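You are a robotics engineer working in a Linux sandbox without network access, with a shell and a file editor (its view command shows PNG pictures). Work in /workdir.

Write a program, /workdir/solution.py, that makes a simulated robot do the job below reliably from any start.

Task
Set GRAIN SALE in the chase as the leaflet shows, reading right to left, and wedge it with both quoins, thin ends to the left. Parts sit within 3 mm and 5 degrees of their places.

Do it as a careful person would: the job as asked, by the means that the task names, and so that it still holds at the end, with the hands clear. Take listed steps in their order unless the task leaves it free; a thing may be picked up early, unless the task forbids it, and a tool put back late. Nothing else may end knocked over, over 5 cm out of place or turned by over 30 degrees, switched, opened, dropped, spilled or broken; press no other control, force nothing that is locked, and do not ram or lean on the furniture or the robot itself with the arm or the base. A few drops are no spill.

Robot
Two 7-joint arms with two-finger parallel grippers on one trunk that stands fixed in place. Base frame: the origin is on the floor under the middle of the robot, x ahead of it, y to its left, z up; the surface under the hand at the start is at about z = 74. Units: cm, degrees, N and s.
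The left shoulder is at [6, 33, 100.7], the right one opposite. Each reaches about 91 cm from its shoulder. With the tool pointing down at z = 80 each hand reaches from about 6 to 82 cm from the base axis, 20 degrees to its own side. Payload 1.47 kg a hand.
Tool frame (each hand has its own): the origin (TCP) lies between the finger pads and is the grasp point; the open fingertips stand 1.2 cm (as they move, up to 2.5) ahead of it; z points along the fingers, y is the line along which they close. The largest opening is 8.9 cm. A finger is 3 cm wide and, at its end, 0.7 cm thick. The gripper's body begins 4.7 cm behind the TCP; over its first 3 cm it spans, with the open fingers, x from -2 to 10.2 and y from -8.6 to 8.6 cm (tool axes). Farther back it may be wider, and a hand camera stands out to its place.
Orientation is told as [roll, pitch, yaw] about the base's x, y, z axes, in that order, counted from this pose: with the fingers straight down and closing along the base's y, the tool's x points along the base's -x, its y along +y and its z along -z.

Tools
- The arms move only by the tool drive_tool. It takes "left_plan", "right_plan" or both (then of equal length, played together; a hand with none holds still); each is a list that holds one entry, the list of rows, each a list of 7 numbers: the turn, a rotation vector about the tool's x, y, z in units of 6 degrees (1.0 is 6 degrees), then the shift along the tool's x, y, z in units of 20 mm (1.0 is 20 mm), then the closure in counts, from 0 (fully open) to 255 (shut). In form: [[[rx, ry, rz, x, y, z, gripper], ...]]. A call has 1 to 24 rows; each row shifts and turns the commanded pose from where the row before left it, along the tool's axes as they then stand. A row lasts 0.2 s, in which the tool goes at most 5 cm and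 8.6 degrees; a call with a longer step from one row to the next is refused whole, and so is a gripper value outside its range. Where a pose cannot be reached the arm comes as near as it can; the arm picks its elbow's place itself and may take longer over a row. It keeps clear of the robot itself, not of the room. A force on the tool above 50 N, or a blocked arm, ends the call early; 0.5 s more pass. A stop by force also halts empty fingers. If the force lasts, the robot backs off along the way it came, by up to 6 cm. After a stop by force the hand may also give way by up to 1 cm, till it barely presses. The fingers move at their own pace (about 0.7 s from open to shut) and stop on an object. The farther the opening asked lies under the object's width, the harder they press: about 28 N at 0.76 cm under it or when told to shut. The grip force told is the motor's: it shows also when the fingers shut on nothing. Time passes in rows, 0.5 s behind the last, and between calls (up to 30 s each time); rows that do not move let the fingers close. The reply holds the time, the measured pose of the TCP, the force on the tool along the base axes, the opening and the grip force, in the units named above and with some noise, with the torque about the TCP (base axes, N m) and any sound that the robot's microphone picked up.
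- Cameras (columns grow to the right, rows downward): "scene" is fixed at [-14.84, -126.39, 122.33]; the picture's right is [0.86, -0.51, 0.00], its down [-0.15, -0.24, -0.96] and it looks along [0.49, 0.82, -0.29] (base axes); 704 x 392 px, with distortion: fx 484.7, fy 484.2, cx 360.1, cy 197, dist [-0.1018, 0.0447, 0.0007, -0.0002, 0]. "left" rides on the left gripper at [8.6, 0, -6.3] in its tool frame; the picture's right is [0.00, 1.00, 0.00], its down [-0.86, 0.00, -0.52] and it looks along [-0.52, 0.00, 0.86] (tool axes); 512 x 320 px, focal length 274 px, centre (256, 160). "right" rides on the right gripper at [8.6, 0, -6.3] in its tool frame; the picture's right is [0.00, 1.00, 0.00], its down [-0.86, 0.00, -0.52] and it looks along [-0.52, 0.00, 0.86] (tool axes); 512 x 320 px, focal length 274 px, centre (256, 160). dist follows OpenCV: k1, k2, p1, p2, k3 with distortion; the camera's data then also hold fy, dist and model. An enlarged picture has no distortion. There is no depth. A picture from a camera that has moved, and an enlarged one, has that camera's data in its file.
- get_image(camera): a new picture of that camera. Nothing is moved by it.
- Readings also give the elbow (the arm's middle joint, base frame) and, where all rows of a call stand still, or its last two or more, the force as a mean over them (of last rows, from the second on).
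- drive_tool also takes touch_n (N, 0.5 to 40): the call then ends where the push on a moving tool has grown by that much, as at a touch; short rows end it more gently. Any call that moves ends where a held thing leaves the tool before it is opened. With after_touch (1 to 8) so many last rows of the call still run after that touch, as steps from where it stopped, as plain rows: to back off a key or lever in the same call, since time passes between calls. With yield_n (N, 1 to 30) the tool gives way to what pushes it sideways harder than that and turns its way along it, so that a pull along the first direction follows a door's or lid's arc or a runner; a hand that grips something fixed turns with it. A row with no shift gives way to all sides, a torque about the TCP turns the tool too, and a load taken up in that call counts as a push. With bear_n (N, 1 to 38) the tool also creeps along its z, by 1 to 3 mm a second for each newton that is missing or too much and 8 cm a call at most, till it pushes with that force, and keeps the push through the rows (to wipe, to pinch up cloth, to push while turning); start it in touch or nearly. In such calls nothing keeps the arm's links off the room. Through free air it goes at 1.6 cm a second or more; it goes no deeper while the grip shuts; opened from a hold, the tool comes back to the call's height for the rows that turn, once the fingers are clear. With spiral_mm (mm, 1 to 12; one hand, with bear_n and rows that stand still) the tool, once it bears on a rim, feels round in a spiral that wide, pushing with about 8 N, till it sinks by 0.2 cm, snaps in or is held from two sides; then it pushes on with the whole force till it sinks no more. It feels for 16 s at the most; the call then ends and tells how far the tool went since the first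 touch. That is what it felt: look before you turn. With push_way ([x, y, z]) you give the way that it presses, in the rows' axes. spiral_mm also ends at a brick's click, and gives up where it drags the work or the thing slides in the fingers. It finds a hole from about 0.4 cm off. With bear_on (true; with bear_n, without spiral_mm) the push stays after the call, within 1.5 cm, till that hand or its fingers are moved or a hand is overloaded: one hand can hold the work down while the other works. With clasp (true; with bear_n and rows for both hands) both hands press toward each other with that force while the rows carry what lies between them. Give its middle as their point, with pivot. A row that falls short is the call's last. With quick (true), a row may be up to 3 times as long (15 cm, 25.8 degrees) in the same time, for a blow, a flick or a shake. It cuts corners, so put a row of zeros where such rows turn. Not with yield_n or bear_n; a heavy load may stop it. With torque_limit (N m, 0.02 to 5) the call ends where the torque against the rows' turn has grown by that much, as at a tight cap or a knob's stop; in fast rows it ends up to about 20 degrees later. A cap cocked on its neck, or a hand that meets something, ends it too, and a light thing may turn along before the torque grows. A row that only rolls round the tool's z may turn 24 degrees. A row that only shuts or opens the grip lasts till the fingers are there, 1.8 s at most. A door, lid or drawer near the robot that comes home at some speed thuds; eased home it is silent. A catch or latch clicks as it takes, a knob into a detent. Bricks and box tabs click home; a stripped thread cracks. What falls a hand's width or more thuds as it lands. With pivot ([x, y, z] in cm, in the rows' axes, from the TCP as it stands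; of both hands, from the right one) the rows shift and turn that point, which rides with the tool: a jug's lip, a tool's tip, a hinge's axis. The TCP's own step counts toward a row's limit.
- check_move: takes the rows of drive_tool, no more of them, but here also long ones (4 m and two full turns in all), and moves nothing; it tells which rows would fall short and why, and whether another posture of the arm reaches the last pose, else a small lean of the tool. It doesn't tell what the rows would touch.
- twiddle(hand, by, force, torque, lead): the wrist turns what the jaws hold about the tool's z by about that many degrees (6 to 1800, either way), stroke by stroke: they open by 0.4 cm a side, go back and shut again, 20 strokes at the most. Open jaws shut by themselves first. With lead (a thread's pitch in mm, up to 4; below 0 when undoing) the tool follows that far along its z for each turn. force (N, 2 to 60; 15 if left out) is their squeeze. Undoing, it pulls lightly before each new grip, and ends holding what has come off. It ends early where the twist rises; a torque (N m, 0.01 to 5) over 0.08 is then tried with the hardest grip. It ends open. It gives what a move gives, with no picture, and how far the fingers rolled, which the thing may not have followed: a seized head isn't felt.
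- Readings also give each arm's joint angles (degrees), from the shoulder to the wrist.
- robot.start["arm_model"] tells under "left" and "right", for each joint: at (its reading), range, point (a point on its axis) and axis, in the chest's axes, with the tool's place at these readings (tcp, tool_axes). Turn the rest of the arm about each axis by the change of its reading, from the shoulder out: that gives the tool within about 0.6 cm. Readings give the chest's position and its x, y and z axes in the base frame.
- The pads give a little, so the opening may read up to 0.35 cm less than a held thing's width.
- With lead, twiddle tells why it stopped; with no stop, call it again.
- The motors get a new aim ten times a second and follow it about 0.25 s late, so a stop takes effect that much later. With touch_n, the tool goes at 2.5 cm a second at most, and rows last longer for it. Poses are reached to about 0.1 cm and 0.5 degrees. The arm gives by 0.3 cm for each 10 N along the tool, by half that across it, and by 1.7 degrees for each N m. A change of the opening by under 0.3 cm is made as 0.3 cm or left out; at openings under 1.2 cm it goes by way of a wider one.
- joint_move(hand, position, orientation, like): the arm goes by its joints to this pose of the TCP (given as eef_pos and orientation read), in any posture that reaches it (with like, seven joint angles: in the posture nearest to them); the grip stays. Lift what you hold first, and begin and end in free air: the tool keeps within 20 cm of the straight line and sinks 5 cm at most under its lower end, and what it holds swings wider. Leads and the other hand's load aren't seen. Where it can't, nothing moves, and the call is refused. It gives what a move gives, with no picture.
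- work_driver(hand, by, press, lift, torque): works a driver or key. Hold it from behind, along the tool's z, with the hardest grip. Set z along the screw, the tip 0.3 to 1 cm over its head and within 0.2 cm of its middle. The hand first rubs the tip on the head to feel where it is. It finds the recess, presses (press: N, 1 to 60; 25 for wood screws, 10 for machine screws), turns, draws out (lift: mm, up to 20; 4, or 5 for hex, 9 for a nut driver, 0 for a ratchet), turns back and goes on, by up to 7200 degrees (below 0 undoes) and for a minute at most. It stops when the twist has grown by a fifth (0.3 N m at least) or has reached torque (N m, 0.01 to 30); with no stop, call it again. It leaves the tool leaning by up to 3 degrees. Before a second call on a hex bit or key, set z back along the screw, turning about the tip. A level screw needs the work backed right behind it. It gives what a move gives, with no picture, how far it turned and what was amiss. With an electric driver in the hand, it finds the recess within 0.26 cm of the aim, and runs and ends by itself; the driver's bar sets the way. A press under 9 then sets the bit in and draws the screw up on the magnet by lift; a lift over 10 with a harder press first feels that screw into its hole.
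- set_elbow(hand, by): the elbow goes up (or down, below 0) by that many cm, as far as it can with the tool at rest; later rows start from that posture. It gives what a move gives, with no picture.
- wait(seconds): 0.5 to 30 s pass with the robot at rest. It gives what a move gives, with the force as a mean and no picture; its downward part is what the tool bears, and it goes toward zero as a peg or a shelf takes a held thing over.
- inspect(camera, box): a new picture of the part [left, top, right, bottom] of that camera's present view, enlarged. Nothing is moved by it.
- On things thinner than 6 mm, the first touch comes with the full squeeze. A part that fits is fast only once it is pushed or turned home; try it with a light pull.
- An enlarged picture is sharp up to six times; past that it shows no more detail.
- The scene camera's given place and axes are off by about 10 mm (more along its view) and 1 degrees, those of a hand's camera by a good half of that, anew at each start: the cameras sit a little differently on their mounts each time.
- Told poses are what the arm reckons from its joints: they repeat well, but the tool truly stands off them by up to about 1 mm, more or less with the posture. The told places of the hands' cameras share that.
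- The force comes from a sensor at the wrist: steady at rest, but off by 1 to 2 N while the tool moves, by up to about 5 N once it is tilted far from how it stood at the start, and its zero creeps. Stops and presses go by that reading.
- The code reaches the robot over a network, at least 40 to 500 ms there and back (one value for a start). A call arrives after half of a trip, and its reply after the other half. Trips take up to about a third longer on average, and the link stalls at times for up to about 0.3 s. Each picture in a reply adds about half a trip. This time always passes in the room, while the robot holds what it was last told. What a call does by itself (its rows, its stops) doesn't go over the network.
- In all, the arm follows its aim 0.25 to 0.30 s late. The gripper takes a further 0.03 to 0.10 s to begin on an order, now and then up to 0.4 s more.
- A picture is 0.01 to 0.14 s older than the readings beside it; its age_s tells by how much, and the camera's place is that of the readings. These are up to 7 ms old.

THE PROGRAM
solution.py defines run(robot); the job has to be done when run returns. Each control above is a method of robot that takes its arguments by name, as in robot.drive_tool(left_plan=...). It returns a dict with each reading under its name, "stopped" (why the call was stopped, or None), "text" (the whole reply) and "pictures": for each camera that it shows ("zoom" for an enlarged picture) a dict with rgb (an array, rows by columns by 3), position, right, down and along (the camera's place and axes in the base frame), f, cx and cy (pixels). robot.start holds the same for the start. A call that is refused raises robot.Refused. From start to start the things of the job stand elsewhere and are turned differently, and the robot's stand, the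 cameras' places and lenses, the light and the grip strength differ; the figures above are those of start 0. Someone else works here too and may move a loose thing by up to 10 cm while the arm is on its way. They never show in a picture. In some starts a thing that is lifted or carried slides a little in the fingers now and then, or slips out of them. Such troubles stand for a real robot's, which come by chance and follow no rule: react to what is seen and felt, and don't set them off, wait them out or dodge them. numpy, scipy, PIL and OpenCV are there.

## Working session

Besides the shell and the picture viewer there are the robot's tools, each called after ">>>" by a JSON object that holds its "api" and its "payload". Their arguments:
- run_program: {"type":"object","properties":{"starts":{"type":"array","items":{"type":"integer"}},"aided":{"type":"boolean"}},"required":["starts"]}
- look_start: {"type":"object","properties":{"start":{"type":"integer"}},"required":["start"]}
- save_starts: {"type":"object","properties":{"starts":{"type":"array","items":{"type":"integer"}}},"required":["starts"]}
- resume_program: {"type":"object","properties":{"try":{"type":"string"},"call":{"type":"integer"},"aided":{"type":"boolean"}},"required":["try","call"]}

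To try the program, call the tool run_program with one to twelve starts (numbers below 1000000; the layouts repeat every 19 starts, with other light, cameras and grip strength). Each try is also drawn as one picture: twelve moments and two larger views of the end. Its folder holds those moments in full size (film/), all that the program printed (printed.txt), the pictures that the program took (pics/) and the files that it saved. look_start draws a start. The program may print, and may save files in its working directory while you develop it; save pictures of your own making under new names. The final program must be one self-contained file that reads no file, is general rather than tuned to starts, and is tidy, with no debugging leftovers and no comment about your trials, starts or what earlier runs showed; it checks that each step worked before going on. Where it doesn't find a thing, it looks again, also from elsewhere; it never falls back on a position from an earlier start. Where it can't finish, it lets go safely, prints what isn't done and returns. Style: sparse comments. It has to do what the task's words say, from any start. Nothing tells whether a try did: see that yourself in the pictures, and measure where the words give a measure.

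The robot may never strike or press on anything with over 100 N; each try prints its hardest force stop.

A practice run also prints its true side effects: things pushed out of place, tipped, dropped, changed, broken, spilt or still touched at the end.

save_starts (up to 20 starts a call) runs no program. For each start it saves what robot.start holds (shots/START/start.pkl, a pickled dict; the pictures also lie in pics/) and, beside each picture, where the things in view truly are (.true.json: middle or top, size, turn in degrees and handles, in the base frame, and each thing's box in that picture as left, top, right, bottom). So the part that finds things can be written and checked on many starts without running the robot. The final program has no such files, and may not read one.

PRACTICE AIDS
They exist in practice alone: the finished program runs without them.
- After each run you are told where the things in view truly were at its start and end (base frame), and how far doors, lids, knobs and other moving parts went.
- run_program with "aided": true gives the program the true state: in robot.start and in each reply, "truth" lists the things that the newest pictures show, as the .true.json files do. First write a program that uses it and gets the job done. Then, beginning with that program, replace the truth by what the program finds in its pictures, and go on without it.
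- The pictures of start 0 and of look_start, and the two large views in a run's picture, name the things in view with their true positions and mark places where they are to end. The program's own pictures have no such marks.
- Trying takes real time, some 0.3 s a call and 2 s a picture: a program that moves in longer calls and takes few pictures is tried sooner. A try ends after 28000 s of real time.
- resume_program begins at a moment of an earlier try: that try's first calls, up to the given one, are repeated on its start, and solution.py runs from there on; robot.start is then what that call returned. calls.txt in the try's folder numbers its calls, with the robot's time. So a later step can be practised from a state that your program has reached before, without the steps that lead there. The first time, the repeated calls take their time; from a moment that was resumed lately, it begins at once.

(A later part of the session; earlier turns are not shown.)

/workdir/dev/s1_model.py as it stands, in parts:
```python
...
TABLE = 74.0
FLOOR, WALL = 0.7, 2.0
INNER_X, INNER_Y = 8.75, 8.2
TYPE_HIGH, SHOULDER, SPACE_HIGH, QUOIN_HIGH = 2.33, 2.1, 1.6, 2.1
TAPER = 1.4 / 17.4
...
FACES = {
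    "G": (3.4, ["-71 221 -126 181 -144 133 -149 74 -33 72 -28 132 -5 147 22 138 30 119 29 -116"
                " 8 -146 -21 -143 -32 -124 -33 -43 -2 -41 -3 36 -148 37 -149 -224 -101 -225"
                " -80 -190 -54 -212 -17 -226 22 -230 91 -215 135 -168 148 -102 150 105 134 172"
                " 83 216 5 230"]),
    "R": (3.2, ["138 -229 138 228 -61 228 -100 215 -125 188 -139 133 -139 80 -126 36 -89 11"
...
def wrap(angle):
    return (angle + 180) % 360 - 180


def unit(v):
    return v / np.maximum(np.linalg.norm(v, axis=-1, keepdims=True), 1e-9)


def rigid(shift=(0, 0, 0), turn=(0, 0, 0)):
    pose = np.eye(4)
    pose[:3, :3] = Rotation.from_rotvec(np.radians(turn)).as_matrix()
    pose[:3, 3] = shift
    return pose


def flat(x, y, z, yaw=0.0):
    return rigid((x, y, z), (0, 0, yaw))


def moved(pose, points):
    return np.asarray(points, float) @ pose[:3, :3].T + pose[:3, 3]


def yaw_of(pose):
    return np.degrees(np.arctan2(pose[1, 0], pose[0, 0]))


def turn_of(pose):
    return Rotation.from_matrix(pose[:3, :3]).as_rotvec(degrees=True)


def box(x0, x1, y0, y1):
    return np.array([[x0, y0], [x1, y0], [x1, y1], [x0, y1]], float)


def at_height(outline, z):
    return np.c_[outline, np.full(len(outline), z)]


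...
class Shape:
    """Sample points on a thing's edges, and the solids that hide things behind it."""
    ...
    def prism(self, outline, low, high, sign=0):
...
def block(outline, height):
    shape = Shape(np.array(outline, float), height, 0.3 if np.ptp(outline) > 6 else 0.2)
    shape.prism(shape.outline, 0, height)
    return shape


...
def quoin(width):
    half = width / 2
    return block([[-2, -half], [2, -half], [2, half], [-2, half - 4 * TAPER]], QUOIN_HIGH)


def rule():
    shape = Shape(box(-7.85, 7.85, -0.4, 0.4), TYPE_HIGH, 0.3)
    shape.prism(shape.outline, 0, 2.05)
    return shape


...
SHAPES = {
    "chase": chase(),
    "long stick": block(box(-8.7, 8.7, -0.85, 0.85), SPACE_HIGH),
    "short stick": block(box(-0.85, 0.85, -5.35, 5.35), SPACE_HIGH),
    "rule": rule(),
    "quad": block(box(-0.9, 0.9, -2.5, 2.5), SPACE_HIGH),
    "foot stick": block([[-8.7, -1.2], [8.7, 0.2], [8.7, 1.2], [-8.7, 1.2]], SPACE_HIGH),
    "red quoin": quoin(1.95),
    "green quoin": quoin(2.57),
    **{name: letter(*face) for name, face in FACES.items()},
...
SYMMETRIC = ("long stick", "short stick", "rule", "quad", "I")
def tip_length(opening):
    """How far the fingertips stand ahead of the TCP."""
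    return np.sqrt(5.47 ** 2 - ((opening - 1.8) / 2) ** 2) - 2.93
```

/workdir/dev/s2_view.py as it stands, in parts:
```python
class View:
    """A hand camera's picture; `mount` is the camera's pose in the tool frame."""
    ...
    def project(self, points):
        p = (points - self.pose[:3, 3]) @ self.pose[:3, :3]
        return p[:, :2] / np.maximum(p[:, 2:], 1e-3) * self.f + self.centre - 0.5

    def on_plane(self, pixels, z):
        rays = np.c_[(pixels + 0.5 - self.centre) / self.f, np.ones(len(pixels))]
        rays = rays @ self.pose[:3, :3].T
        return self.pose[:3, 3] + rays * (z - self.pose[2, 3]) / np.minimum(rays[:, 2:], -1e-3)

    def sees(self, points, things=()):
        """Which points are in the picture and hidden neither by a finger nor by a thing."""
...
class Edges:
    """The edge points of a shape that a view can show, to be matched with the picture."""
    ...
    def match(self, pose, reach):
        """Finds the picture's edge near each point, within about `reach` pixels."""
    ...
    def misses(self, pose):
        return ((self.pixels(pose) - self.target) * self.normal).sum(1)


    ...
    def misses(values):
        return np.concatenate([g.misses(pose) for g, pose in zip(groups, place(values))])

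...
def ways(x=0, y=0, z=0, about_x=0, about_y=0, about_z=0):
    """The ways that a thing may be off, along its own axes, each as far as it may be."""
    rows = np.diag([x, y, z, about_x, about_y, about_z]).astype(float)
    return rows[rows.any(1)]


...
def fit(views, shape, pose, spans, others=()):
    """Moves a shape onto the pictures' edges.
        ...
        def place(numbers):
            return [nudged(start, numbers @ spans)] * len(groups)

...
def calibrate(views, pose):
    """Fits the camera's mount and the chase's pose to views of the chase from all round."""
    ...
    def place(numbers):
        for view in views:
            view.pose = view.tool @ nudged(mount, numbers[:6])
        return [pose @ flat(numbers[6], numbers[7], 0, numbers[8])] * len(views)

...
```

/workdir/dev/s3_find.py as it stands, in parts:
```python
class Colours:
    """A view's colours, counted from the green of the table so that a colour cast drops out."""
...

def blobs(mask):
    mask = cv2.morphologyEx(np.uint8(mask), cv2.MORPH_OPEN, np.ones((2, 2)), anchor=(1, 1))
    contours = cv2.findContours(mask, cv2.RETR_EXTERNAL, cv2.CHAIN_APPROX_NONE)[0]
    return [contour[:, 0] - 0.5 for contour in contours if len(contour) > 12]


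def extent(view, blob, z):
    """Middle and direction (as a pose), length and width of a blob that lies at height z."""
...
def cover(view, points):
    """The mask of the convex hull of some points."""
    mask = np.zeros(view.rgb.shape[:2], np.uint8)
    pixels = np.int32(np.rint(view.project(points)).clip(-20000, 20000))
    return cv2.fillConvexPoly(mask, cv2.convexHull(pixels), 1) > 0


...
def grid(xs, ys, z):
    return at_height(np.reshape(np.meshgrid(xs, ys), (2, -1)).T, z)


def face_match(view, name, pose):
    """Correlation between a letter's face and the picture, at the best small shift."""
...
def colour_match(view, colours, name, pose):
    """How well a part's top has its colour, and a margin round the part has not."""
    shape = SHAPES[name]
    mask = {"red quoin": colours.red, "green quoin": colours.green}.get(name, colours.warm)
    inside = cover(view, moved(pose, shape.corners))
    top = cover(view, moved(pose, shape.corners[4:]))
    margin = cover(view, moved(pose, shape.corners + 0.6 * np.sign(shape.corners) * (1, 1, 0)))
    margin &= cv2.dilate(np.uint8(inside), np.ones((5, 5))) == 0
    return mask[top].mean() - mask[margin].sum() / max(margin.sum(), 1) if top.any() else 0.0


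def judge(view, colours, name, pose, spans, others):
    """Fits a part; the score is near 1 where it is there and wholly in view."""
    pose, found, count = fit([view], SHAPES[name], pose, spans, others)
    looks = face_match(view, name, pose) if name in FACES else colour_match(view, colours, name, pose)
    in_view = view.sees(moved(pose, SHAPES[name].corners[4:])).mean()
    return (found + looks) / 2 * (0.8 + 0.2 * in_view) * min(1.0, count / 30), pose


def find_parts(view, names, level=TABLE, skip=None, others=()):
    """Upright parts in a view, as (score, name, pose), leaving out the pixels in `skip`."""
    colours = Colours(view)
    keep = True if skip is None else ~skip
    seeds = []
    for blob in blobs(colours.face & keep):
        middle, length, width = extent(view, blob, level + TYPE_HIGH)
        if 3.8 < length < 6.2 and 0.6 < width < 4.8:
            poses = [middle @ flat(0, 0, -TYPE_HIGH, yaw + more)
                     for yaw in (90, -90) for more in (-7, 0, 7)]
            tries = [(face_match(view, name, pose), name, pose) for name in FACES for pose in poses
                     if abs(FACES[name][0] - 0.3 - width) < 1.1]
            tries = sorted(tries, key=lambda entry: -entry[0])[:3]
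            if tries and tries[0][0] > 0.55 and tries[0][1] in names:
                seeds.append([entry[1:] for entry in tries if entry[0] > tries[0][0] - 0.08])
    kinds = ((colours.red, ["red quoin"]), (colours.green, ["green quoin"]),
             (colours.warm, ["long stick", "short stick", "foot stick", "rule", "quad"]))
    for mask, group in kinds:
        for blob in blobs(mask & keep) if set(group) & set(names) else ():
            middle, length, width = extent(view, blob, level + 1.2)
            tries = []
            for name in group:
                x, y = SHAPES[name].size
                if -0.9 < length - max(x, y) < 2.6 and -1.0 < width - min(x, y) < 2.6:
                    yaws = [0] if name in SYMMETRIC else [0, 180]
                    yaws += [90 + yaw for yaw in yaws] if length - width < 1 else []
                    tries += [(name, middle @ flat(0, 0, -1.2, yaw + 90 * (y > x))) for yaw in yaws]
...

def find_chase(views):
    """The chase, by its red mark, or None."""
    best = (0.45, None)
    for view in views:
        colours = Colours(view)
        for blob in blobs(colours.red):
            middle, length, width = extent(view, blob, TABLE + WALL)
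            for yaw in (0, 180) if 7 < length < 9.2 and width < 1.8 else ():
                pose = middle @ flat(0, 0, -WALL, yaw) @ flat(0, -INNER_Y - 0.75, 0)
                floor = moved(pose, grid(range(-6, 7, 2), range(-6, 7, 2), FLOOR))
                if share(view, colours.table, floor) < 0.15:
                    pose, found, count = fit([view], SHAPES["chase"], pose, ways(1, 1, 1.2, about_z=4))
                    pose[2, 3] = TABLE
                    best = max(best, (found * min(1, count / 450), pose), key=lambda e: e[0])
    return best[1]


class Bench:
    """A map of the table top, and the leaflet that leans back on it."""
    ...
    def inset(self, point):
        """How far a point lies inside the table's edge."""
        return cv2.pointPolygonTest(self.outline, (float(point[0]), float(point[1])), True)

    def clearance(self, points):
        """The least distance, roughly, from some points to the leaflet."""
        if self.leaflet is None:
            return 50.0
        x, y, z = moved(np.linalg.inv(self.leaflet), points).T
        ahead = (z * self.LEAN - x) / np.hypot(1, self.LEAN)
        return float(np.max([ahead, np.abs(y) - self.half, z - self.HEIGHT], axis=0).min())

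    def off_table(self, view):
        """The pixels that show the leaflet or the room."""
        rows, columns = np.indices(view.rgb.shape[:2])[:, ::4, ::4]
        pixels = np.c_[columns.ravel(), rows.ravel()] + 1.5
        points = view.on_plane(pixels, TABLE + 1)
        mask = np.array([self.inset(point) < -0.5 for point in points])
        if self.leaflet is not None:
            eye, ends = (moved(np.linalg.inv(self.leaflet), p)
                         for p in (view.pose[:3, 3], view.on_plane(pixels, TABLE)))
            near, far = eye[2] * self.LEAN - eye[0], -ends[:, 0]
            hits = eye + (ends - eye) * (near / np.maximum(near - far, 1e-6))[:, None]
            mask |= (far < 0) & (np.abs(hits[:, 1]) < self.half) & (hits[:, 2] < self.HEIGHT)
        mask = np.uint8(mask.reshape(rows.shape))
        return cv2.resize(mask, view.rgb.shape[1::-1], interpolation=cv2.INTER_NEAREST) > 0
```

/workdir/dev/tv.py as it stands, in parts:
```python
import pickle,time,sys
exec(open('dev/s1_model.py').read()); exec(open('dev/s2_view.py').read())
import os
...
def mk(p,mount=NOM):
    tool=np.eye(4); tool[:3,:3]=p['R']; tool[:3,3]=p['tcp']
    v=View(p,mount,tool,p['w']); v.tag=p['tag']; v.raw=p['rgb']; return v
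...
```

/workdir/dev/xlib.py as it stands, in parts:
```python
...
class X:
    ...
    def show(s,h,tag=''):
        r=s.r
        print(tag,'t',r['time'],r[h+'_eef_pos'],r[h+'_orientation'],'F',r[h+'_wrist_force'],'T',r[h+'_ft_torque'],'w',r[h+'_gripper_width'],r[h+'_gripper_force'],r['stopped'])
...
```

View /tmp/a.png

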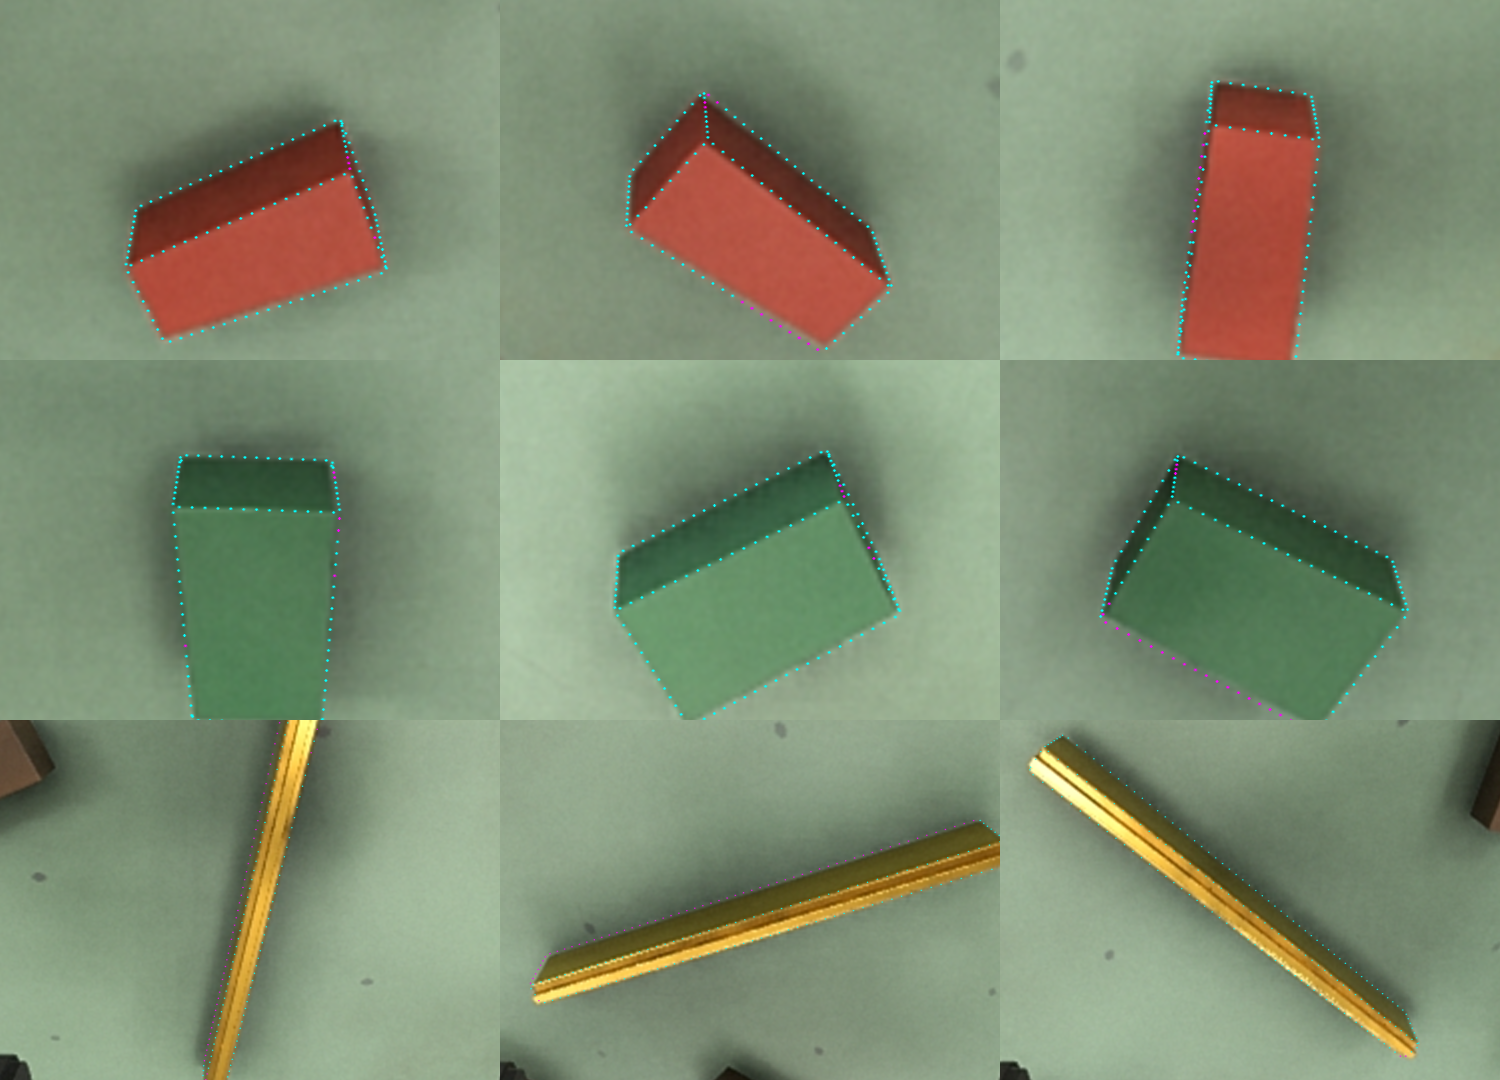

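```bash
cd /workdir; cat > dev/t5.py <<'E'
exec(open('dev/tv.py').read())
from scipy.optimize import minimize
M=pickle.load(open('dev/mounts.pkl','rb'))
L,T=pickle.load(open(f'runs/007_start0/log.pkl','rb'))
def cost(V,sh,p0):
    c=0
    for v in V:
        g,q,n=fit([v],sh,p0,ways(.2,.2,about_z=1.5))
        e=Edges(v,sh,g); e.match(g,1.5); c+=(e.weight*np.exp(-.5*(e.misses(g)/.6)**2)).mean()
    return -c/len(V)
for idx,n,p0,x0 in (((42,43,44),'red quoin',flat(31,-40.9,74,110.5),[4,1.63,1.95,2.1]),((45,46,47),'green quoin',flat(52.35,-57.45,74,178),[4,2.25,2.57,2.1])):
    V=[mk(L[i],M[0,'right']) for i in idx]
    def sh(x): return block([[-x[0]/2,-x[2]/2],[x[0]/2,-x[2]/2],[x[0]/2,x[2]/2],[-x[0]/2,x[1]-x[2]/2]],x[3])
    r=minimize(lambda x:cost(V,sh(x),p0),x0,method='Nelder-Mead',options=dict(maxfev=120,initial_simplex=np.vstack([x0,x0+.06*np.eye(4)])))
    print(n,cost(V,sh(x0),p0),r.x,r.fun)
V=[mk(L[i],M[0,'right']) for i in (51,52,53)]
def sh(x):
    s=Shape(box(-7.85,7.85,-.4,.4),2.33,.3); s.prism(s.outline,0,x[0]); s.prism(box(-7.85+x[2],7.85-x[2],-x[1]/2,x[1]/2),x[0],2.33); return s
x0=np.array([2.05,.3,0.0])
r=minimize(lambda x:cost(V,sh(x),flat(44.33,-38.2,74,168.8)),x0,method='Nelder-Mead',options=dict(maxfev=80,initial_simplex=np.vstack([x0,x0+.08*np.eye(3)])))
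print(r.x,r.fun)
im=cv2.resize(V[2].raw[20:120,60:220],None,fx=8,fy=8,interpolation=cv2.INTER_CUBIC)
E
python3 dev/t5.py
```

```text
red quoin -0.6930847871315796 [3.989 1.558 1.882 2.028] -0.8898118656362315
green quoin -0.7402002458361657 [4.006 2.196 2.494 2.051] -0.8802223930332324
[ 1.834  0.379 -0.005] -0.7239571703795554
```

```bash
cd /workdir; python3 - <<'E'
s=open('dev/s1_model.py').read()
s=s.replace("shape.prism(shape.outline, 0, 2.05)\n","shape.prism(shape.outline, 0, 1.83)\n    shape.prism(box(-7.85, 7.85, -0.19, 0.19), 1.83, TYPE_HIGH)\n")
s=s.replace("quoin(1.95)","quoin(1.89)").replace("quoin(2.57)","quoin(2.51)").replace("2.33, 2.1, 1.6, 2.1","2.33, 2.1, 1.6, 2.05")
open('dev/s1_model.py','w').write(s)
E
grep -h -A12 quoin shots/*/pics/*.true.json | tr -d ' \n' | head -c 600; echo
cat > dev/s4_arm.py <<'E'
DOWN = np.diag([-1.0, 1, -1, 1])
OPEN = 8.9


def tool_pose(position, yaw, tilt=0.0, roll=0.0):
    """Fingers down; a tilt raises the camera's side of the hand."""
    return flat(*position, yaw) @ rigid(turn=(roll, tilt, 0)) @ DOWN


def attitude(tool):
    """The yaw, tilt and roll that tool_pose takes."""
    turn = Rotation.from_matrix((tool @ DOWN)[:3, :3])
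    yaw = 2 * np.degrees(np.arctan2(*turn.as_quat()[2:]))
    roll, tilt, _ = turn_of(flat(0, 0, 0, -yaw) @ tool @ DOWN)
    return np.array([yaw, tilt, roll])


def shifted(pose, shift):
    return rigid(shift) @ pose


class Links:
    """An arm's kinematics, for postures with the elbow straight up."""

    def __init__(self, start, name):
        model = start["arm_model"][name]
        chest = np.eye(4)
        chest[:3] = np.c_[np.transpose(start["chest axes"]), start["chest position"]]
        self.side = 1 if name == "left" else -1
        self.at, self.limits = np.array(model["at"]), np.array(model["range"])
        self.points, self.axes = moved(chest, model["point"]), unit(model["axis"] @ chest[:3, :3].T)
        self.tool = np.eye(4)
        self.tool[:3] = np.c_[np.transpose(model["tool_axes"]), model["tcp"]]
        self.tool = chest @ self.tool
        self.shoulder = self.points[0]

    def forward(self, joints):
        """The tool's pose, and its shift and turn for a radian of each joint."""
        turns = Rotation.from_rotvec(self.axes * np.radians(joints - self.at)[:, None]).as_matrix()
        turn, shift, points, axes = np.eye(3), np.zeros(3), [], []
        for point, axis, step in zip(self.points, self.axes, turns):
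            points.append(turn @ point + shift)
            axes.append(turn @ axis)
            turn = turn @ step
            shift = points[-1] - turn @ point
        tool = np.eye(4)
        tool[:3] = turn @ self.tool[:3]
        tool[:3, 3] += shift
        return tool, np.c_[np.cross(axes, tool[:3, 3] - points), axes].T

    def bearing(self, position):
        return np.degrees(np.arctan2(*(position - self.shoulder)[1::-1]))

    def twist(self, tool):
        """The tool's yaw from the arm's bearing, as the last joint counts it."""
        return wrap(self.side * (attitude(tool)[0] - self.bearing(tool[:3, 3])) - 180)

    def posture(self, tool):
        """Joint angles for a pose, or None where it is out of reach."""
        joints = np.array([-self.side * self.bearing(tool[:3, 3]), 20, 0, 100, 0, 60, self.twist(tool)])
        free = np.arange(7) != 2
        for _ in range(25):
            now, slopes = self.forward(joints)
            miss = np.r_[tool[:3, 3] - now[:3, 3], np.radians(turn_of(tool @ now.T)) * 20]
            if np.abs(miss).max() < 0.02:
                inside = (joints > self.limits[:, 0] + 2) & (joints < self.limits[:, 1] - 2)
                return joints if inside.all() else None
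            slopes = slopes[:, free] * np.array([[1, 1, 1, 20, 20, 20]]).T
            step = np.degrees(np.linalg.solve(slopes.T @ slopes + 0.05 * np.eye(6), slopes.T @ miss))
            joints[free] += step * min(1, 30 / np.abs(step).max())
        return None


E
cat > dev/t6.py <<'E'
exec(open('dev/tv.py').read()); exec(open('dev/s4_arm.py').read())
import json
st=pickle.load(open('shots/0/start.pkl','rb'))
for n in('left','right'):
    K=Links(st,n)
    print(n,K.forward(K.at)[0][:3,3],np.abs(K.tool-tool_pose(K.tool[:3,3],0)).max())
    t0=time.time()
    for r in (14,17,20,23,26,30,40,50,60,66,70,71,72,72.3,72.6):
        p=K.shoulder+[r*.866,-K.side*r*.5,0]; p[2]=78
        print(r,K.posture(tool_pose(p,K.side*100)),K.posture(tool_pose(p+[0,0,8],K.side*100)) is not None)
    print(time.time()-t0)
print(attitude(tool_pose([0,0,0],170,31,12)),attitude(tool_pose([0,0,0],-100,-31,12)))
m=[]
for s in range(19):
    for t in json.load(open(f'shots/{s}/pics/000_scene.true.json'))['things']:
        m.append((round(min(np.linalg.norm(np.array(t['centre'][:2])-[6,33*k]) for k in(1,-1)),1),s,t['centre'][:2]))
print(sorted(m)[:8])
E
python3 dev/t6.py
```

```text
left [ 37.746  10.485 106.88 ] 0.0011
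14 None False
17 None False
20 None False
23 None False
26 None False
30 [ 30.723 -11.961   0.    172.165   5.685   9.107 -50.149] True
40 [ 29.745   6.208   0.    147.293   4.813  22.321 -52.26 ] True
50 [ 29.363  23.121   0.    119.866   3.461  38.782 -52.997] True
60 [ 29.364  41.96    0.     87.268   2.401  56.599 -53.086] True
66 [ 29.473  59.606   0.     55.385   1.675  73.789 -53.361] True
70 None False
71 None False
72 None False
72.3 None False
72.6 None False
0.10161399841308594
right [ 40.169 -23.014 104.85 ] 0.0012001599999999998
14 None False
17 None False
20 None False
23 None False
26 None False
30 [ 30.665 -11.945   0.    172.144   5.706   9.129 -50.184] True
40 [ 29.691   6.217   0.    147.272   4.821  22.346 -52.277] True
50 [ 29.313  23.127   0.    119.845   3.468  38.807 -53.007] True
60 [ 29.316  41.967   0.     87.239   2.406  56.63  -53.093] True
66 [ 29.424  59.625   0.     55.331   1.681  73.835 -53.369] True
70 None False
71 None False
72 None False
72.3 None False
72.6 None False
0.07840347290039062
[170.  31.  12.] [260. -31.  12.]
[(np.float64(22.8), 16, [28.8, -31.6]), (np.float64(25.5), 16, [31.1, 28.3]), (np.float64(26.9), 8, [32.8, 30.7]), (np.float64(27.3), 8, [29.8, -19.7]), (np.float64(28.0), 14, [30.9, 20.3]), (np.float64(28.2), 14, [33.3, 40.0]), (np.float64(28.4), 2, [34.3, 35.5]), (np.float64(28.5), 16, [30.4, 18.2])]
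```

```bash
cd /workdir; python3 - <<'E'
s=open('dev/s4_arm.py').read()
s=s.replace("""            miss = np.r_[tool[:3, 3] - now[:3, 3], np.radians(turn_of(tool @ now.T)) * 20]
""","""            turn = np.radians(turn_of(tool @ np.linalg.inv(now)))
            miss = np.r_[tool[:3, 3] - now[:3, 3], turn * 20]
""")
open('dev/s4_arm.py','w').write(s)
E
python3 dev/t6.py | head -17
```

```text
left [ 37.746  10.485 106.88 ] 0.0011
14 None False
17 None False
20 None True
23 [ 30.033 -24.146   0.    176.878   0.001  27.27  -49.996] True
26 [ 30.032 -16.589   0.    171.123   0.001  25.467 -49.997] True
30 [ 30.03   -8.447   0.    163.442  -0.     25.007 -49.998] True
40 [ 30.026   7.778   0.    143.583  -0.003  28.64  -49.998] True
50 [ 30.024  22.289   0.    121.66   -0.005  36.052 -49.997] True
60 [ 30.023  37.98    0.     95.37   -0.007  46.651 -49.996] True
66 [ 30.023  49.735   0.     74.644  -0.007  55.621 -49.996] True
70 [ 30.023  60.814   0.     54.632  -0.008  64.555 -49.995] True
71 [ 30.023  64.826   0.     47.308  -0.008  67.867 -49.995] True
72 [ 30.024  70.71    0.     36.511  -0.008  72.78  -49.995] False
72.3 [ 30.024  73.733   0.     30.946  -0.008  75.32  -49.995] False
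72.6 None False
0.05187249183654785
```

```bash
cd /workdir; cat > dev/e4.py <<'E'
def run(robot):
    np.set_printoptions(precision=2,suppress=True,linewidth=170)
    t=0
    for n,L in (('right',[((30,-48,104),-90,0)]),('left',[((60,50,110),90,31),((60,30,110),90,31),((50,30,82),90,0),((50,30,82),-60,0),((65,5,82),170,0),((65,5,86),170,0),((30,40,81),100,0),((28.8,31.6,79),180,0),((28.8,31.6,79),10,0),((80,50,84),190,35),((40,20,85),190,35)])):
        K=Links(robot.start,n)
        for p,yaw,tilt in L:
            T=tool_pose(p,yaw,tilt); j=K.posture(T)
            if j is None: print('no ik',p); continue
            rpy=Rotation.from_matrix((T@DOWN)[:3,:3]).as_euler('xyz',degrees=True)
            try: r=robot.joint_move(hand=n,position=list(map(float,p)),orientation=rpy.tolist(),like=j.tolist())
            except robot.Refused as e: print('refused',p,e); continue
            print(p,yaw,'dt',round(r['time']-t,1),np.array(r[n+'_eef_pos'])-p,wrap(np.array(r[n+'_orientation'])-rpy),np.array(r[n+'_joint angles'])-j,r['stopped']); t=r['time']
            r=robot.drive_tool(**{n+'_plan':[[[0,0,0,0,0,-.5,0]]]}); t=r['time']
            print('     ',np.array(r[n+'_eef_pos'])-moved(T,[0,0,-1]),wrap(np.array(r[n+'_orientation'])-rpy))
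    print(r['text'])
E
cat dev/s1_model.py dev/s4_arm.py dev/e4.py > solution.py
```

```text
(no output)
```

>>> {"api": "run_program", "payload": {"starts": [15]}}

```text
start 15: the program ran to its end; ended at 48 s after 24 calls; force stops 0; side effects: none; picture: runs/008_start15/film.png
truly, at the start (base frame, cm): steel chase middle [65.3, 11.1, 75.0], turned 78.0 degrees; long furniture stick middle [75.6, -28.6, 74.8], turned 177.0 degrees; short furniture stick middle [51.9, 63.0, 74.8], turned -71.0 degrees; brass rule middle [73.6, -11.1, 75.2], turned -113.0 degrees; wooden g letter middle [50.5, 45.7, 75.2], turned 174.0 degrees; wooden r letter middle [76.6, 61.4, 75.2], turned -164.0 degrees; wooden a letter middle [74.0, 42.6, 75.2], turned 79.0 degrees; wooden i letter middle [62.6, 41.8, 75.2], turned -103.0 degrees; wooden n letter middle [70.0, 34.7, 75.2], turned -101.0 degrees; blank quad middle [47.5, 11.8, 74.8], turned 4.0 degrees; wooden s letter middle [77.5, 53.9, 75.2], turned 138.0 degrees; wooden a letter middle [59.3, 51.5, 75.2], turned 122.0 degrees; wooden l letter middle [61.7, 28.3, 75.2], turned 5.0 degrees; wooden e letter middle [45.2, 23.0, 75.2], turned -11.0 degrees; blank quad middle [49.8, -19.5, 74.8], turned -86.0 degrees; tapered foot stick middle [51.7, -10.6, 74.8], turned 156.0 degrees
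truly, at the end (base frame, cm): steel chase middle [65.3, 11.1, 75.0], turned 78.0 degrees; long furniture stick middle [75.6, -28.6, 74.8], turned 177.0 degrees; short furniture stick middle [51.9, 63.0, 74.8], turned -71.0 degrees; brass rule middle [73.6, -11.1, 75.2], turned -113.0 degrees; wooden g letter middle [50.5, 45.7, 75.2], turned 174.0 degrees; wooden r letter middle [76.6, 61.4, 75.2], turned -164.0 degrees; wooden a letter middle [74.0, 42.6, 75.2], turned 79.0 degrees; wooden i letter middle [62.6, 41.8, 75.2], turned -103.0 degrees; wooden n letter middle [70.0, 34.7, 75.2], turned -101.0 degrees; blank quad middle [47.5, 11.8, 74.8], turned 4.0 degrees; wooden s letter middle [77.5, 53.9, 75.2], turned 138.0 degrees; wooden a letter middle [59.3, 51.5, 75.2], turned 122.0 degrees; wooden l letter middle [61.7, 28.3, 75.2], turned 5.0 degrees; wooden e letter middle [45.2, 23.0, 75.2], turned -11.0 degrees; blank quad middle [49.8, -19.5, 74.8], turned -86.0 degrees; tapered foot stick middle [51.7, -10.6, 74.8], turned 156.0 degrees
 1.31] None
      [-0.02  0.   -0.01] [ 0.  -0.1  0.1]
(60, 50, 110) 90 dt 6.1 [ 0.03  0.06 -0.01] [-0.1  0.2  0. ] [-1.57  0.16  2.8  -0.01 -1.25 -0.25  0.55] None
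      [ 0.01 -0.02 -0.04] [-0.1  0.2  0. ]
(60, 30, 110) 90 dt 2.3 [0.01 0.01 0.  ] [-0.2  0.  -0.1] [-2.69 -0.04  3.2   0.16 -0.76 -0.48  0.36] None
      [-0.02  0.04 -0.02] [-0.2  0.  -0.1]
(50, 30, 82) 90 dt 1.8 [-0.01 -0.01  0.02] [ 0.1  0.  -0.1] [-3.61  0.05  3.6  -0.19 -0.8   0.23  0.5 ] None
      [ 0.01 -0.07 -0.02] [ 0.1  0.  -0.1]
(50, 30, 82) -60 dt 4.9 [-0.01  0.04  0.05] [-0.1  0.1  0.1] [ 5.79  0.05 -5.8  -0.09  1.3   0.23 -0.9 ] None
      [ 0.01 -0.01 -0.03] [-0.1  0.1  0. ]
(65, 5, 82) 170 dt 2.9 [ 0.01 -0.07 -0.08] [-0.1  0.  -0.1] [-0.4   0.17  0.7  -0.25 -0.61  0.08  0.31] None
      [-0.01  0.01 -0.02] [0. 0. 0.]
(65, 5, 86) 170 dt 0.8 [ 0.01  0.02 -0.06] [0. 0. 0.] [-0.6   0.05  0.8  -0.04 -0.61 -0.01  0.31] None
      [-0.01  0.02 -0.05] [0. 0. 0.]
(30, 40, 81) 100 dt 3.0 [-0.01 -0.04  0.05] [-0.1  0.   0.2] [ 1.26 -0.2  -1.5   0.08 -1.1   0.02  1.07] None
      [ 0.01 -0.05 -0.02] [-0.1  0.   0.2]
(28.8, 31.6, 79) 180 dt 2.7 [ 0.02 -0.01  0.05] [-0.2  0.3  0. ] [-0.52 -0.25  0.9   0.11  0.4  -0.17 -0.12] None
      [-0.03 -0.01  0.01] [-0.1  0.4 -0.1]
(28.8, 31.6, 79) 10 dt 4.1 [-0.01 -0.04  0.04] [-0.1  0.1  0.1] [ 0.78 -0.05 -1.2  -0.08 -0.8   0.23  0.58] None
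      [ 0.   -0.02  0.05] [-0.1  0.   0.1]
(80, 50, 84) 190 dt 3.8 [ 0.03 -0.01 -0.03] [-0.1 -0.1  0.1] [ 0.67  0.08 -0.8  -0.17  1.01  0.16 -0.53] None
      [-0.01 -0.03 -0.13] [-0.1 -0.1 -0. ]
(40, 20, 85) 190 dt 3.0 [-0.05 -0.01  0.07] [-0.1  0.3  0.1] [-1.86 -0.19  2.1   0.09  0.06 -0.2   0.35] None
      [0.02 0.03 0.02] [-0.1  0.2 -0. ]
time: 48.4
left_eef_pos: [39.46, 19.93, 85.84]
left_orientation: [-0.1, 35.2, -170.0]
left_wrist_force: [1.8, 0.9, -0.5]
left_ft_torque: [-0.1, 0.17, -0.06]
left_gripper_width: 8.89
left_gripper_force: 0.1
left_joint angles: [20.9, -21.0, 1.7, 164.9, -73.5, 18.4, 100.4]
left_elbow: [0.68, 34.89, 129.89]
right_eef_pos: [30.01, -47.99, 104.99]
right_orientation: [0.0, -0.1, -89.9]
right_wrist_force: [-0.2, -0.4, 0.2]
right_ft_torque: [0.07, -0.04, -0.01]
right_gripper_width: 8.89
right_gripper_force: 0.0
right_joint angles: [-29.0, -39.0, -2.1, 137.0, -1.4, 81.9, -120.5]
right_elbow: [-6.59, -26.2, 126.8]
left joints allow a turn about the tool's z of: [280.0, -120.0]
chest position: [0.02, -0.0, 100.7]
chest axes: [[1.0, 0.0, -0.0001], [0.0, 1.0, 0.0], [0.0001, 0.0, 1.0]]
```

```bash
cd /workdir; cat > dev/s5_drive.py <<'E'
class Failed(Exception):
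    """A step did not go as it should."""


class Arm(Links):
    """Moves one hand and keeps track of the pose that it was last told."""

    def __init__(self, robot, name):
        super().__init__(robot.start, name)
        self.robot, self.name, self.reading = robot, name, robot.start
        self.height_error, self.grip, self.held_width = 0.0, OPEN, None
        self.aim = self.measured()
        picture = robot.start["pictures"][name]
        camera = np.eye(4)
        camera[:3] = np.transpose([picture[k] for k in ("right", "down", "along", "position")])
        camera[:3, :3] = Rotation.from_matrix(camera[:3, :3]).as_matrix()
        self.mount = np.linalg.inv(self.aim) @ camera

    def read(self, key):
        return self.reading[f"{self.name}_{key}"]

    def measured(self):
        pose = rigid(np.array(self.read("eef_pos")) - (0, 0, self.height_error))
        pose[:3, :3] = Rotation.from_euler("xyz", self.read("orientation"), degrees=True).as_matrix()
        return pose @ DOWN

    def look(self, part=None):
        reply = (self.robot.get_image(camera=self.name) if part is None
                 else self.robot.inspect(camera=self.name, box=part))
        picture = reply["pictures"][self.name if part is None else "zoom"]
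        return View(picture, self.mount, self.measured(), self.read("gripper_width"))

    def settle(self, stop_allowed=False):
        """Checks the last move: that it arrived, and that what was held still is."""
        error = np.linalg.inv(self.aim) @ self.measured()
        short = np.linalg.norm(error[:3, 3]) > 0.4 or np.linalg.norm(turn_of(error)) > 2
        stopped = self.reading["stopped"]
        if short or (stopped and not stop_allowed):
            self.aim = self.measured()
        if self.held_width and self.read("gripper_width") < self.held_width - 0.4:
            self.held_width = None
            raise Failed("it slipped out of the fingers")
        if short or (stopped and not stop_allowed):
            raise Failed(stopped or "the arm fell short")

    def drive(self, goal, shares, **options):
        """Goes the straight way to `goal`, a row for each share of it; true at a touch."""
        start, closure = self.aim, float(np.clip(255 * (1 - self.grip / OPEN), 0, 255))
        change = np.linalg.inv(start) @ goal
        shift, turn = change[:3, 3], turn_of(change)
        for first in range(0, len(shares), 24):
            rows = []
            for part in shares[first:first + 24]:
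                pose = start @ rigid(shift * part, turn * part)
                step = np.linalg.inv(self.aim) @ pose
                rows.append([*(turn_of(step) / 6).tolist(), *(step[:3, 3] / 2).tolist(), closure])
                self.aim = pose
            self.reading = self.robot.drive_tool(**{f"{self.name}_plan": [rows]}, **options)
            touched = bool(self.reading["stopped"]) and "touch_n" in options
            if touched:
                part = (np.linalg.inv(start) @ self.measured())[:3, 3] @ shift / (shift @ shift)
                self.aim = start @ rigid(shift * part, turn * part)
            self.settle(touched)
            if touched:
                return True
        return False

    def move(self, goal, grip=None, step=3.0):
        if grip is not None:
            self.grip, self.held_width = grip, None
        change = np.linalg.inv(self.aim) @ goal
        count = max(np.linalg.norm(change[:3, 3]) / step, np.linalg.norm(turn_of(change)) / 8, 1)
        self.drive(goal, np.linspace(0, 1, int(np.ceil(count)) + 1)[1:])

    def feel(self, goal, force=3.0, slow=0.8):
        """Moves until something is touched, the last `slow` cm at a crawl; true at a touch."""
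        length = max(np.linalg.norm(goal[:3, 3] - self.aim[:3, 3]), 1e-3)
        left = np.r_[np.arange(0, slow, 0.08), np.arange(slow, 30, 0.3)]
        return self.drive(goal, 1 - left[left < length][::-1] / length, touch_n=force)

    def lower(self, goal, force=5.0):
        if self.feel(goal, force, 0.16):
            raise Failed("something was in the way")

    def close_on(self, width):
        self.move(self.aim, max(width - 0.9, 0))
        if not -0.45 < self.read("gripper_width") - width < 0.25:
            raise Failed("the fingers did not get hold of it")
        self.held_width = self.read("gripper_width")

    def jump(self, goal, joints):
        angles = Rotation.from_matrix((goal @ DOWN)[:3, :3]).as_euler("xyz", degrees=True)
        position = goal[:3, 3] + (0, 0, self.height_error)
        try:
            self.reading = self.robot.joint_move(hand=self.name, position=position.tolist(),
                                                 orientation=angles.tolist(), like=joints.tolist())
        except self.robot.Refused as refusal:
            raise Failed(str(refusal)) from None
        self.aim = goal
        self.settle()

    def legs(self, start, goal, length):
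        """Poses from `start` on to `goal`, turning the way that the wrist allows."""
        ends = [np.r_[pose[:3, 3], self.twist(pose), attitude(pose)[1:]] for pose in (start, goal)]
        count = int(np.linalg.norm((ends[1] - ends[0])[:3]) // length) + 1
        return [tool_pose(v[:3], self.bearing(v[:3]) + self.side * (v[3] + 180), *v[4:])
                for v in np.linspace(*ends, count + 1)[1:]]

    def travel(self, goal, bench, load=np.zeros((0, 3))):
        """Goes through free air, round the leaflet and with no dip on the way."""
        body = np.vstack([HAND, load])
        ends = [moved(pose, body) for pose in (self.aim, goal)]
        lowest = min(points[:, 2].min() for points in ends) - 0.4
        room = min([1.5] + [bench.clearance(points) - 0.3 for points in ends if bench])
        for length, back, up in ((200, 0, 0), (25, 0, 0), (25, 6, 0), (25, 14, 0), (10, 0, 0),
                                 (10, 10, 0), (25, 10, 10), (25, 8, 28)):
            stops = [self.aim, goal]
            if back:
                stops[1:1] = [shifted(pose, (-min(back, max(pose[0, 3] - 40, 0)), 0, up))
                              for pose in stops]
            poses = [pose for pair in zip(stops, stops[1:]) for pose in self.legs(*pair, length)]
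            postures = [np.array(self.read("joint angles"))] + [self.posture(p) for p in poses]
            if any(joints is None for joints in postures):
                continue
            swept = np.vstack([moved(self.forward(joints)[0], body)
                               for pair in zip(postures, postures[1:])
                               for joints in np.linspace(*pair, 20)[1:]])
            swept[:, 2] -= self.height_error
            if swept[:, 2].min() > lowest and (not bench or bench.clearance(swept) > room):
                for pose, joints in zip(poses, postures[1:]):
                    self.jump(pose, joints)
                return
        raise Failed("there is no free way")


E
python3 - <<'E'
s=open('/workdir/dev/s4_arm.py').read()
s=s.replace('OPEN = 8.9\n','''OPEN = 8.9
# Outer points of the fingers, the knuckles and the camera, in the tool frame.
HAND = np.array([(x, side * y, z) for side in (1, -1) for x, y, z in (
    (1.5, 5.2, 2.4), (-1.5, 5.2, 2.4), (2, 8.6, -4.7), (-2, 8.6, -4.7),
    (10.4, 2.5, -4.7), (11.5, 2.5, -8), (-5, 4, -12))])
''')
s=s.replace('''return self.reading''','''return self.reading''')
open('/workdir/dev/s4_arm.py','w').write(s)
s=open('/workdir/dev/s5_drive.py').read()
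s=s.replace('''        return self.reading[f"{self.name}_{key}"]''','''        return self.reading[f"{self.name}_{key}"]''')
open('/workdir/dev/s5_drive.py','w').write(s)

s=open('/workdir/dev/s3_find.py').read()
s=s.replace("mask |= (far < 0) & (np.abs","mask |= (near > 0) & (far < 0) & (np.abs")
s=s.replace('''def blobs(mask):
    mask = cv2.morphologyEx(np.uint8(mask), cv2.MORPH_OPEN, np.ones((2, 2)), anchor=(1, 1))
    contours = cv2.findContours(mask, cv2.RETR_EXTERNAL, cv2.CHAIN_APPROX_NONE)[0]
    return [contour[:, 0] - 0.5 for contour in contours if len(contour) > 12]
''','''def blobs(view, mask):
    """Outlines of the patches in a mask that neither the picture's edge nor a finger cuts."""
    mask = cv2.morphologyEx(np.uint8(mask), cv2.MORPH_OPEN, np.ones((2, 2)), anchor=(1, 1))
    contours = cv2.findContours(mask, cv2.RETR_EXTERNAL, cv2.CHAIN_APPROX_NONE)[0]
    outlines = [contour[:, 0] - 0.5 for contour in contours if len(contour) > 12]
    return [outline for outline in outlines if view.sees(view.on_plane(outline, TABLE)).all()]
''')
s=s.replace("blobs(colours.face & keep)","blobs(view, colours.face & keep)").replace("blobs(mask & keep)","blobs(view, mask & keep)").replace("blobs(colours.red)","blobs(view, colours.red)")
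a=s.index('def find_parts'); b=s.index('def find_chase')
s=s[:a]+'''class Part:
    def __init__(self, name, pose, score=1.0):
        self.name, self.pose, self.score, self.shape = name, pose, score, SHAPES[name]

    def footprint(self, margin=0.0):
        outline = self.shape.outline + margin * np.sign(self.shape.outline - self.shape.outline.mean(0))
        return moved(self.pose, at_height(outline, 0))


def overlap(a, b):
    """The area that two convex sets of points share, seen from above."""
    hulls = [cv2.convexHull(np.float32(points[:, :2] - a[0, :2])) for points in (a, b)]
    return cv2.intersectConvexConvex(*hulls)[0]


def distinct(parts):
    """Of findings that take the same room keeps the best, letters first."""
    kept = []
    for part in sorted(parts, key=lambda part: -part.score - 0.15 * (part.name in FACES)):
        if all(overlap(part.footprint(), other.footprint()) < 1.5 for other in kept):
            kept.append(part)
    return kept


def find_parts(view, level, skip, others=()):
    """The parts that stand upright on a level, leaving out the pixels in `skip`."""
    colours = Colours(view)
    seeds = []
    for blob in blobs(view, colours.face & ~skip):
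        middle, length, width = extent(view, blob, level + TYPE_HIGH)
        if 3.8 < length < 6.2 and 0.6 < width < 4.8:
            poses = [middle @ flat(0, 0, -TYPE_HIGH, yaw + more)
                     for yaw in (90, -90) for more in (-7, 0, 7)]
            tries = [(face_match(view, name, pose), name, pose) for name in FACES for pose in poses
                     if abs(FACES[name][0] - 0.3 - width) < 1.1]
            tries = sorted(tries, key=lambda entry: -entry[0])[:3]
            seeds.append([entry[1:] for entry in tries if entry[0] > max(0.55, tries[0][0] - 0.08)])
    kinds = ((colours.red, ["red quoin"]), (colours.green, ["green quoin"]),
             (colours.warm, ["long stick", "short stick", "foot stick", "rule", "quad"]))
    for mask, names in kinds:
        for blob in blobs(view, mask & ~skip):
            middle, length, width = extent(view, blob, level + 1.2)
            seeds.append([])
            for name in names:
                x, y = SHAPES[name].size
                if -0.9 < length - max(x, y) < 2.6 and -1.0 < width - min(x, y) < 2.6:
                    yaws = [0] if name in SYMMETRIC else [0, 180]
                    yaws += [90 + yaw for yaw in yaws] if length - width < 1 else []
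                    seeds[-1] += [(name, middle @ flat(0, 0, -1.2, yaw + 90 * (y > x))) for yaw in yaws]
    parts = [judge(view, colours, name, pose, others) for tries in seeds for name, pose in tries]
    return distinct([part for part in parts if part.score > 0.72])


'''+s[b:]
a=s.index('def judge'); b=s.index('class Part')
s=s[:a]+'''def judge(view, colours, name, pose, others=()):
    """Fits a part near a pose; its score is near 1 where it is there."""
    shape = SHAPES[name]
    spans = ways(0.7, 0.7, about_z=4 if shape.size.max() > 6 else 10)
    pose, found, count = fit([view], shape, pose, spans, others)
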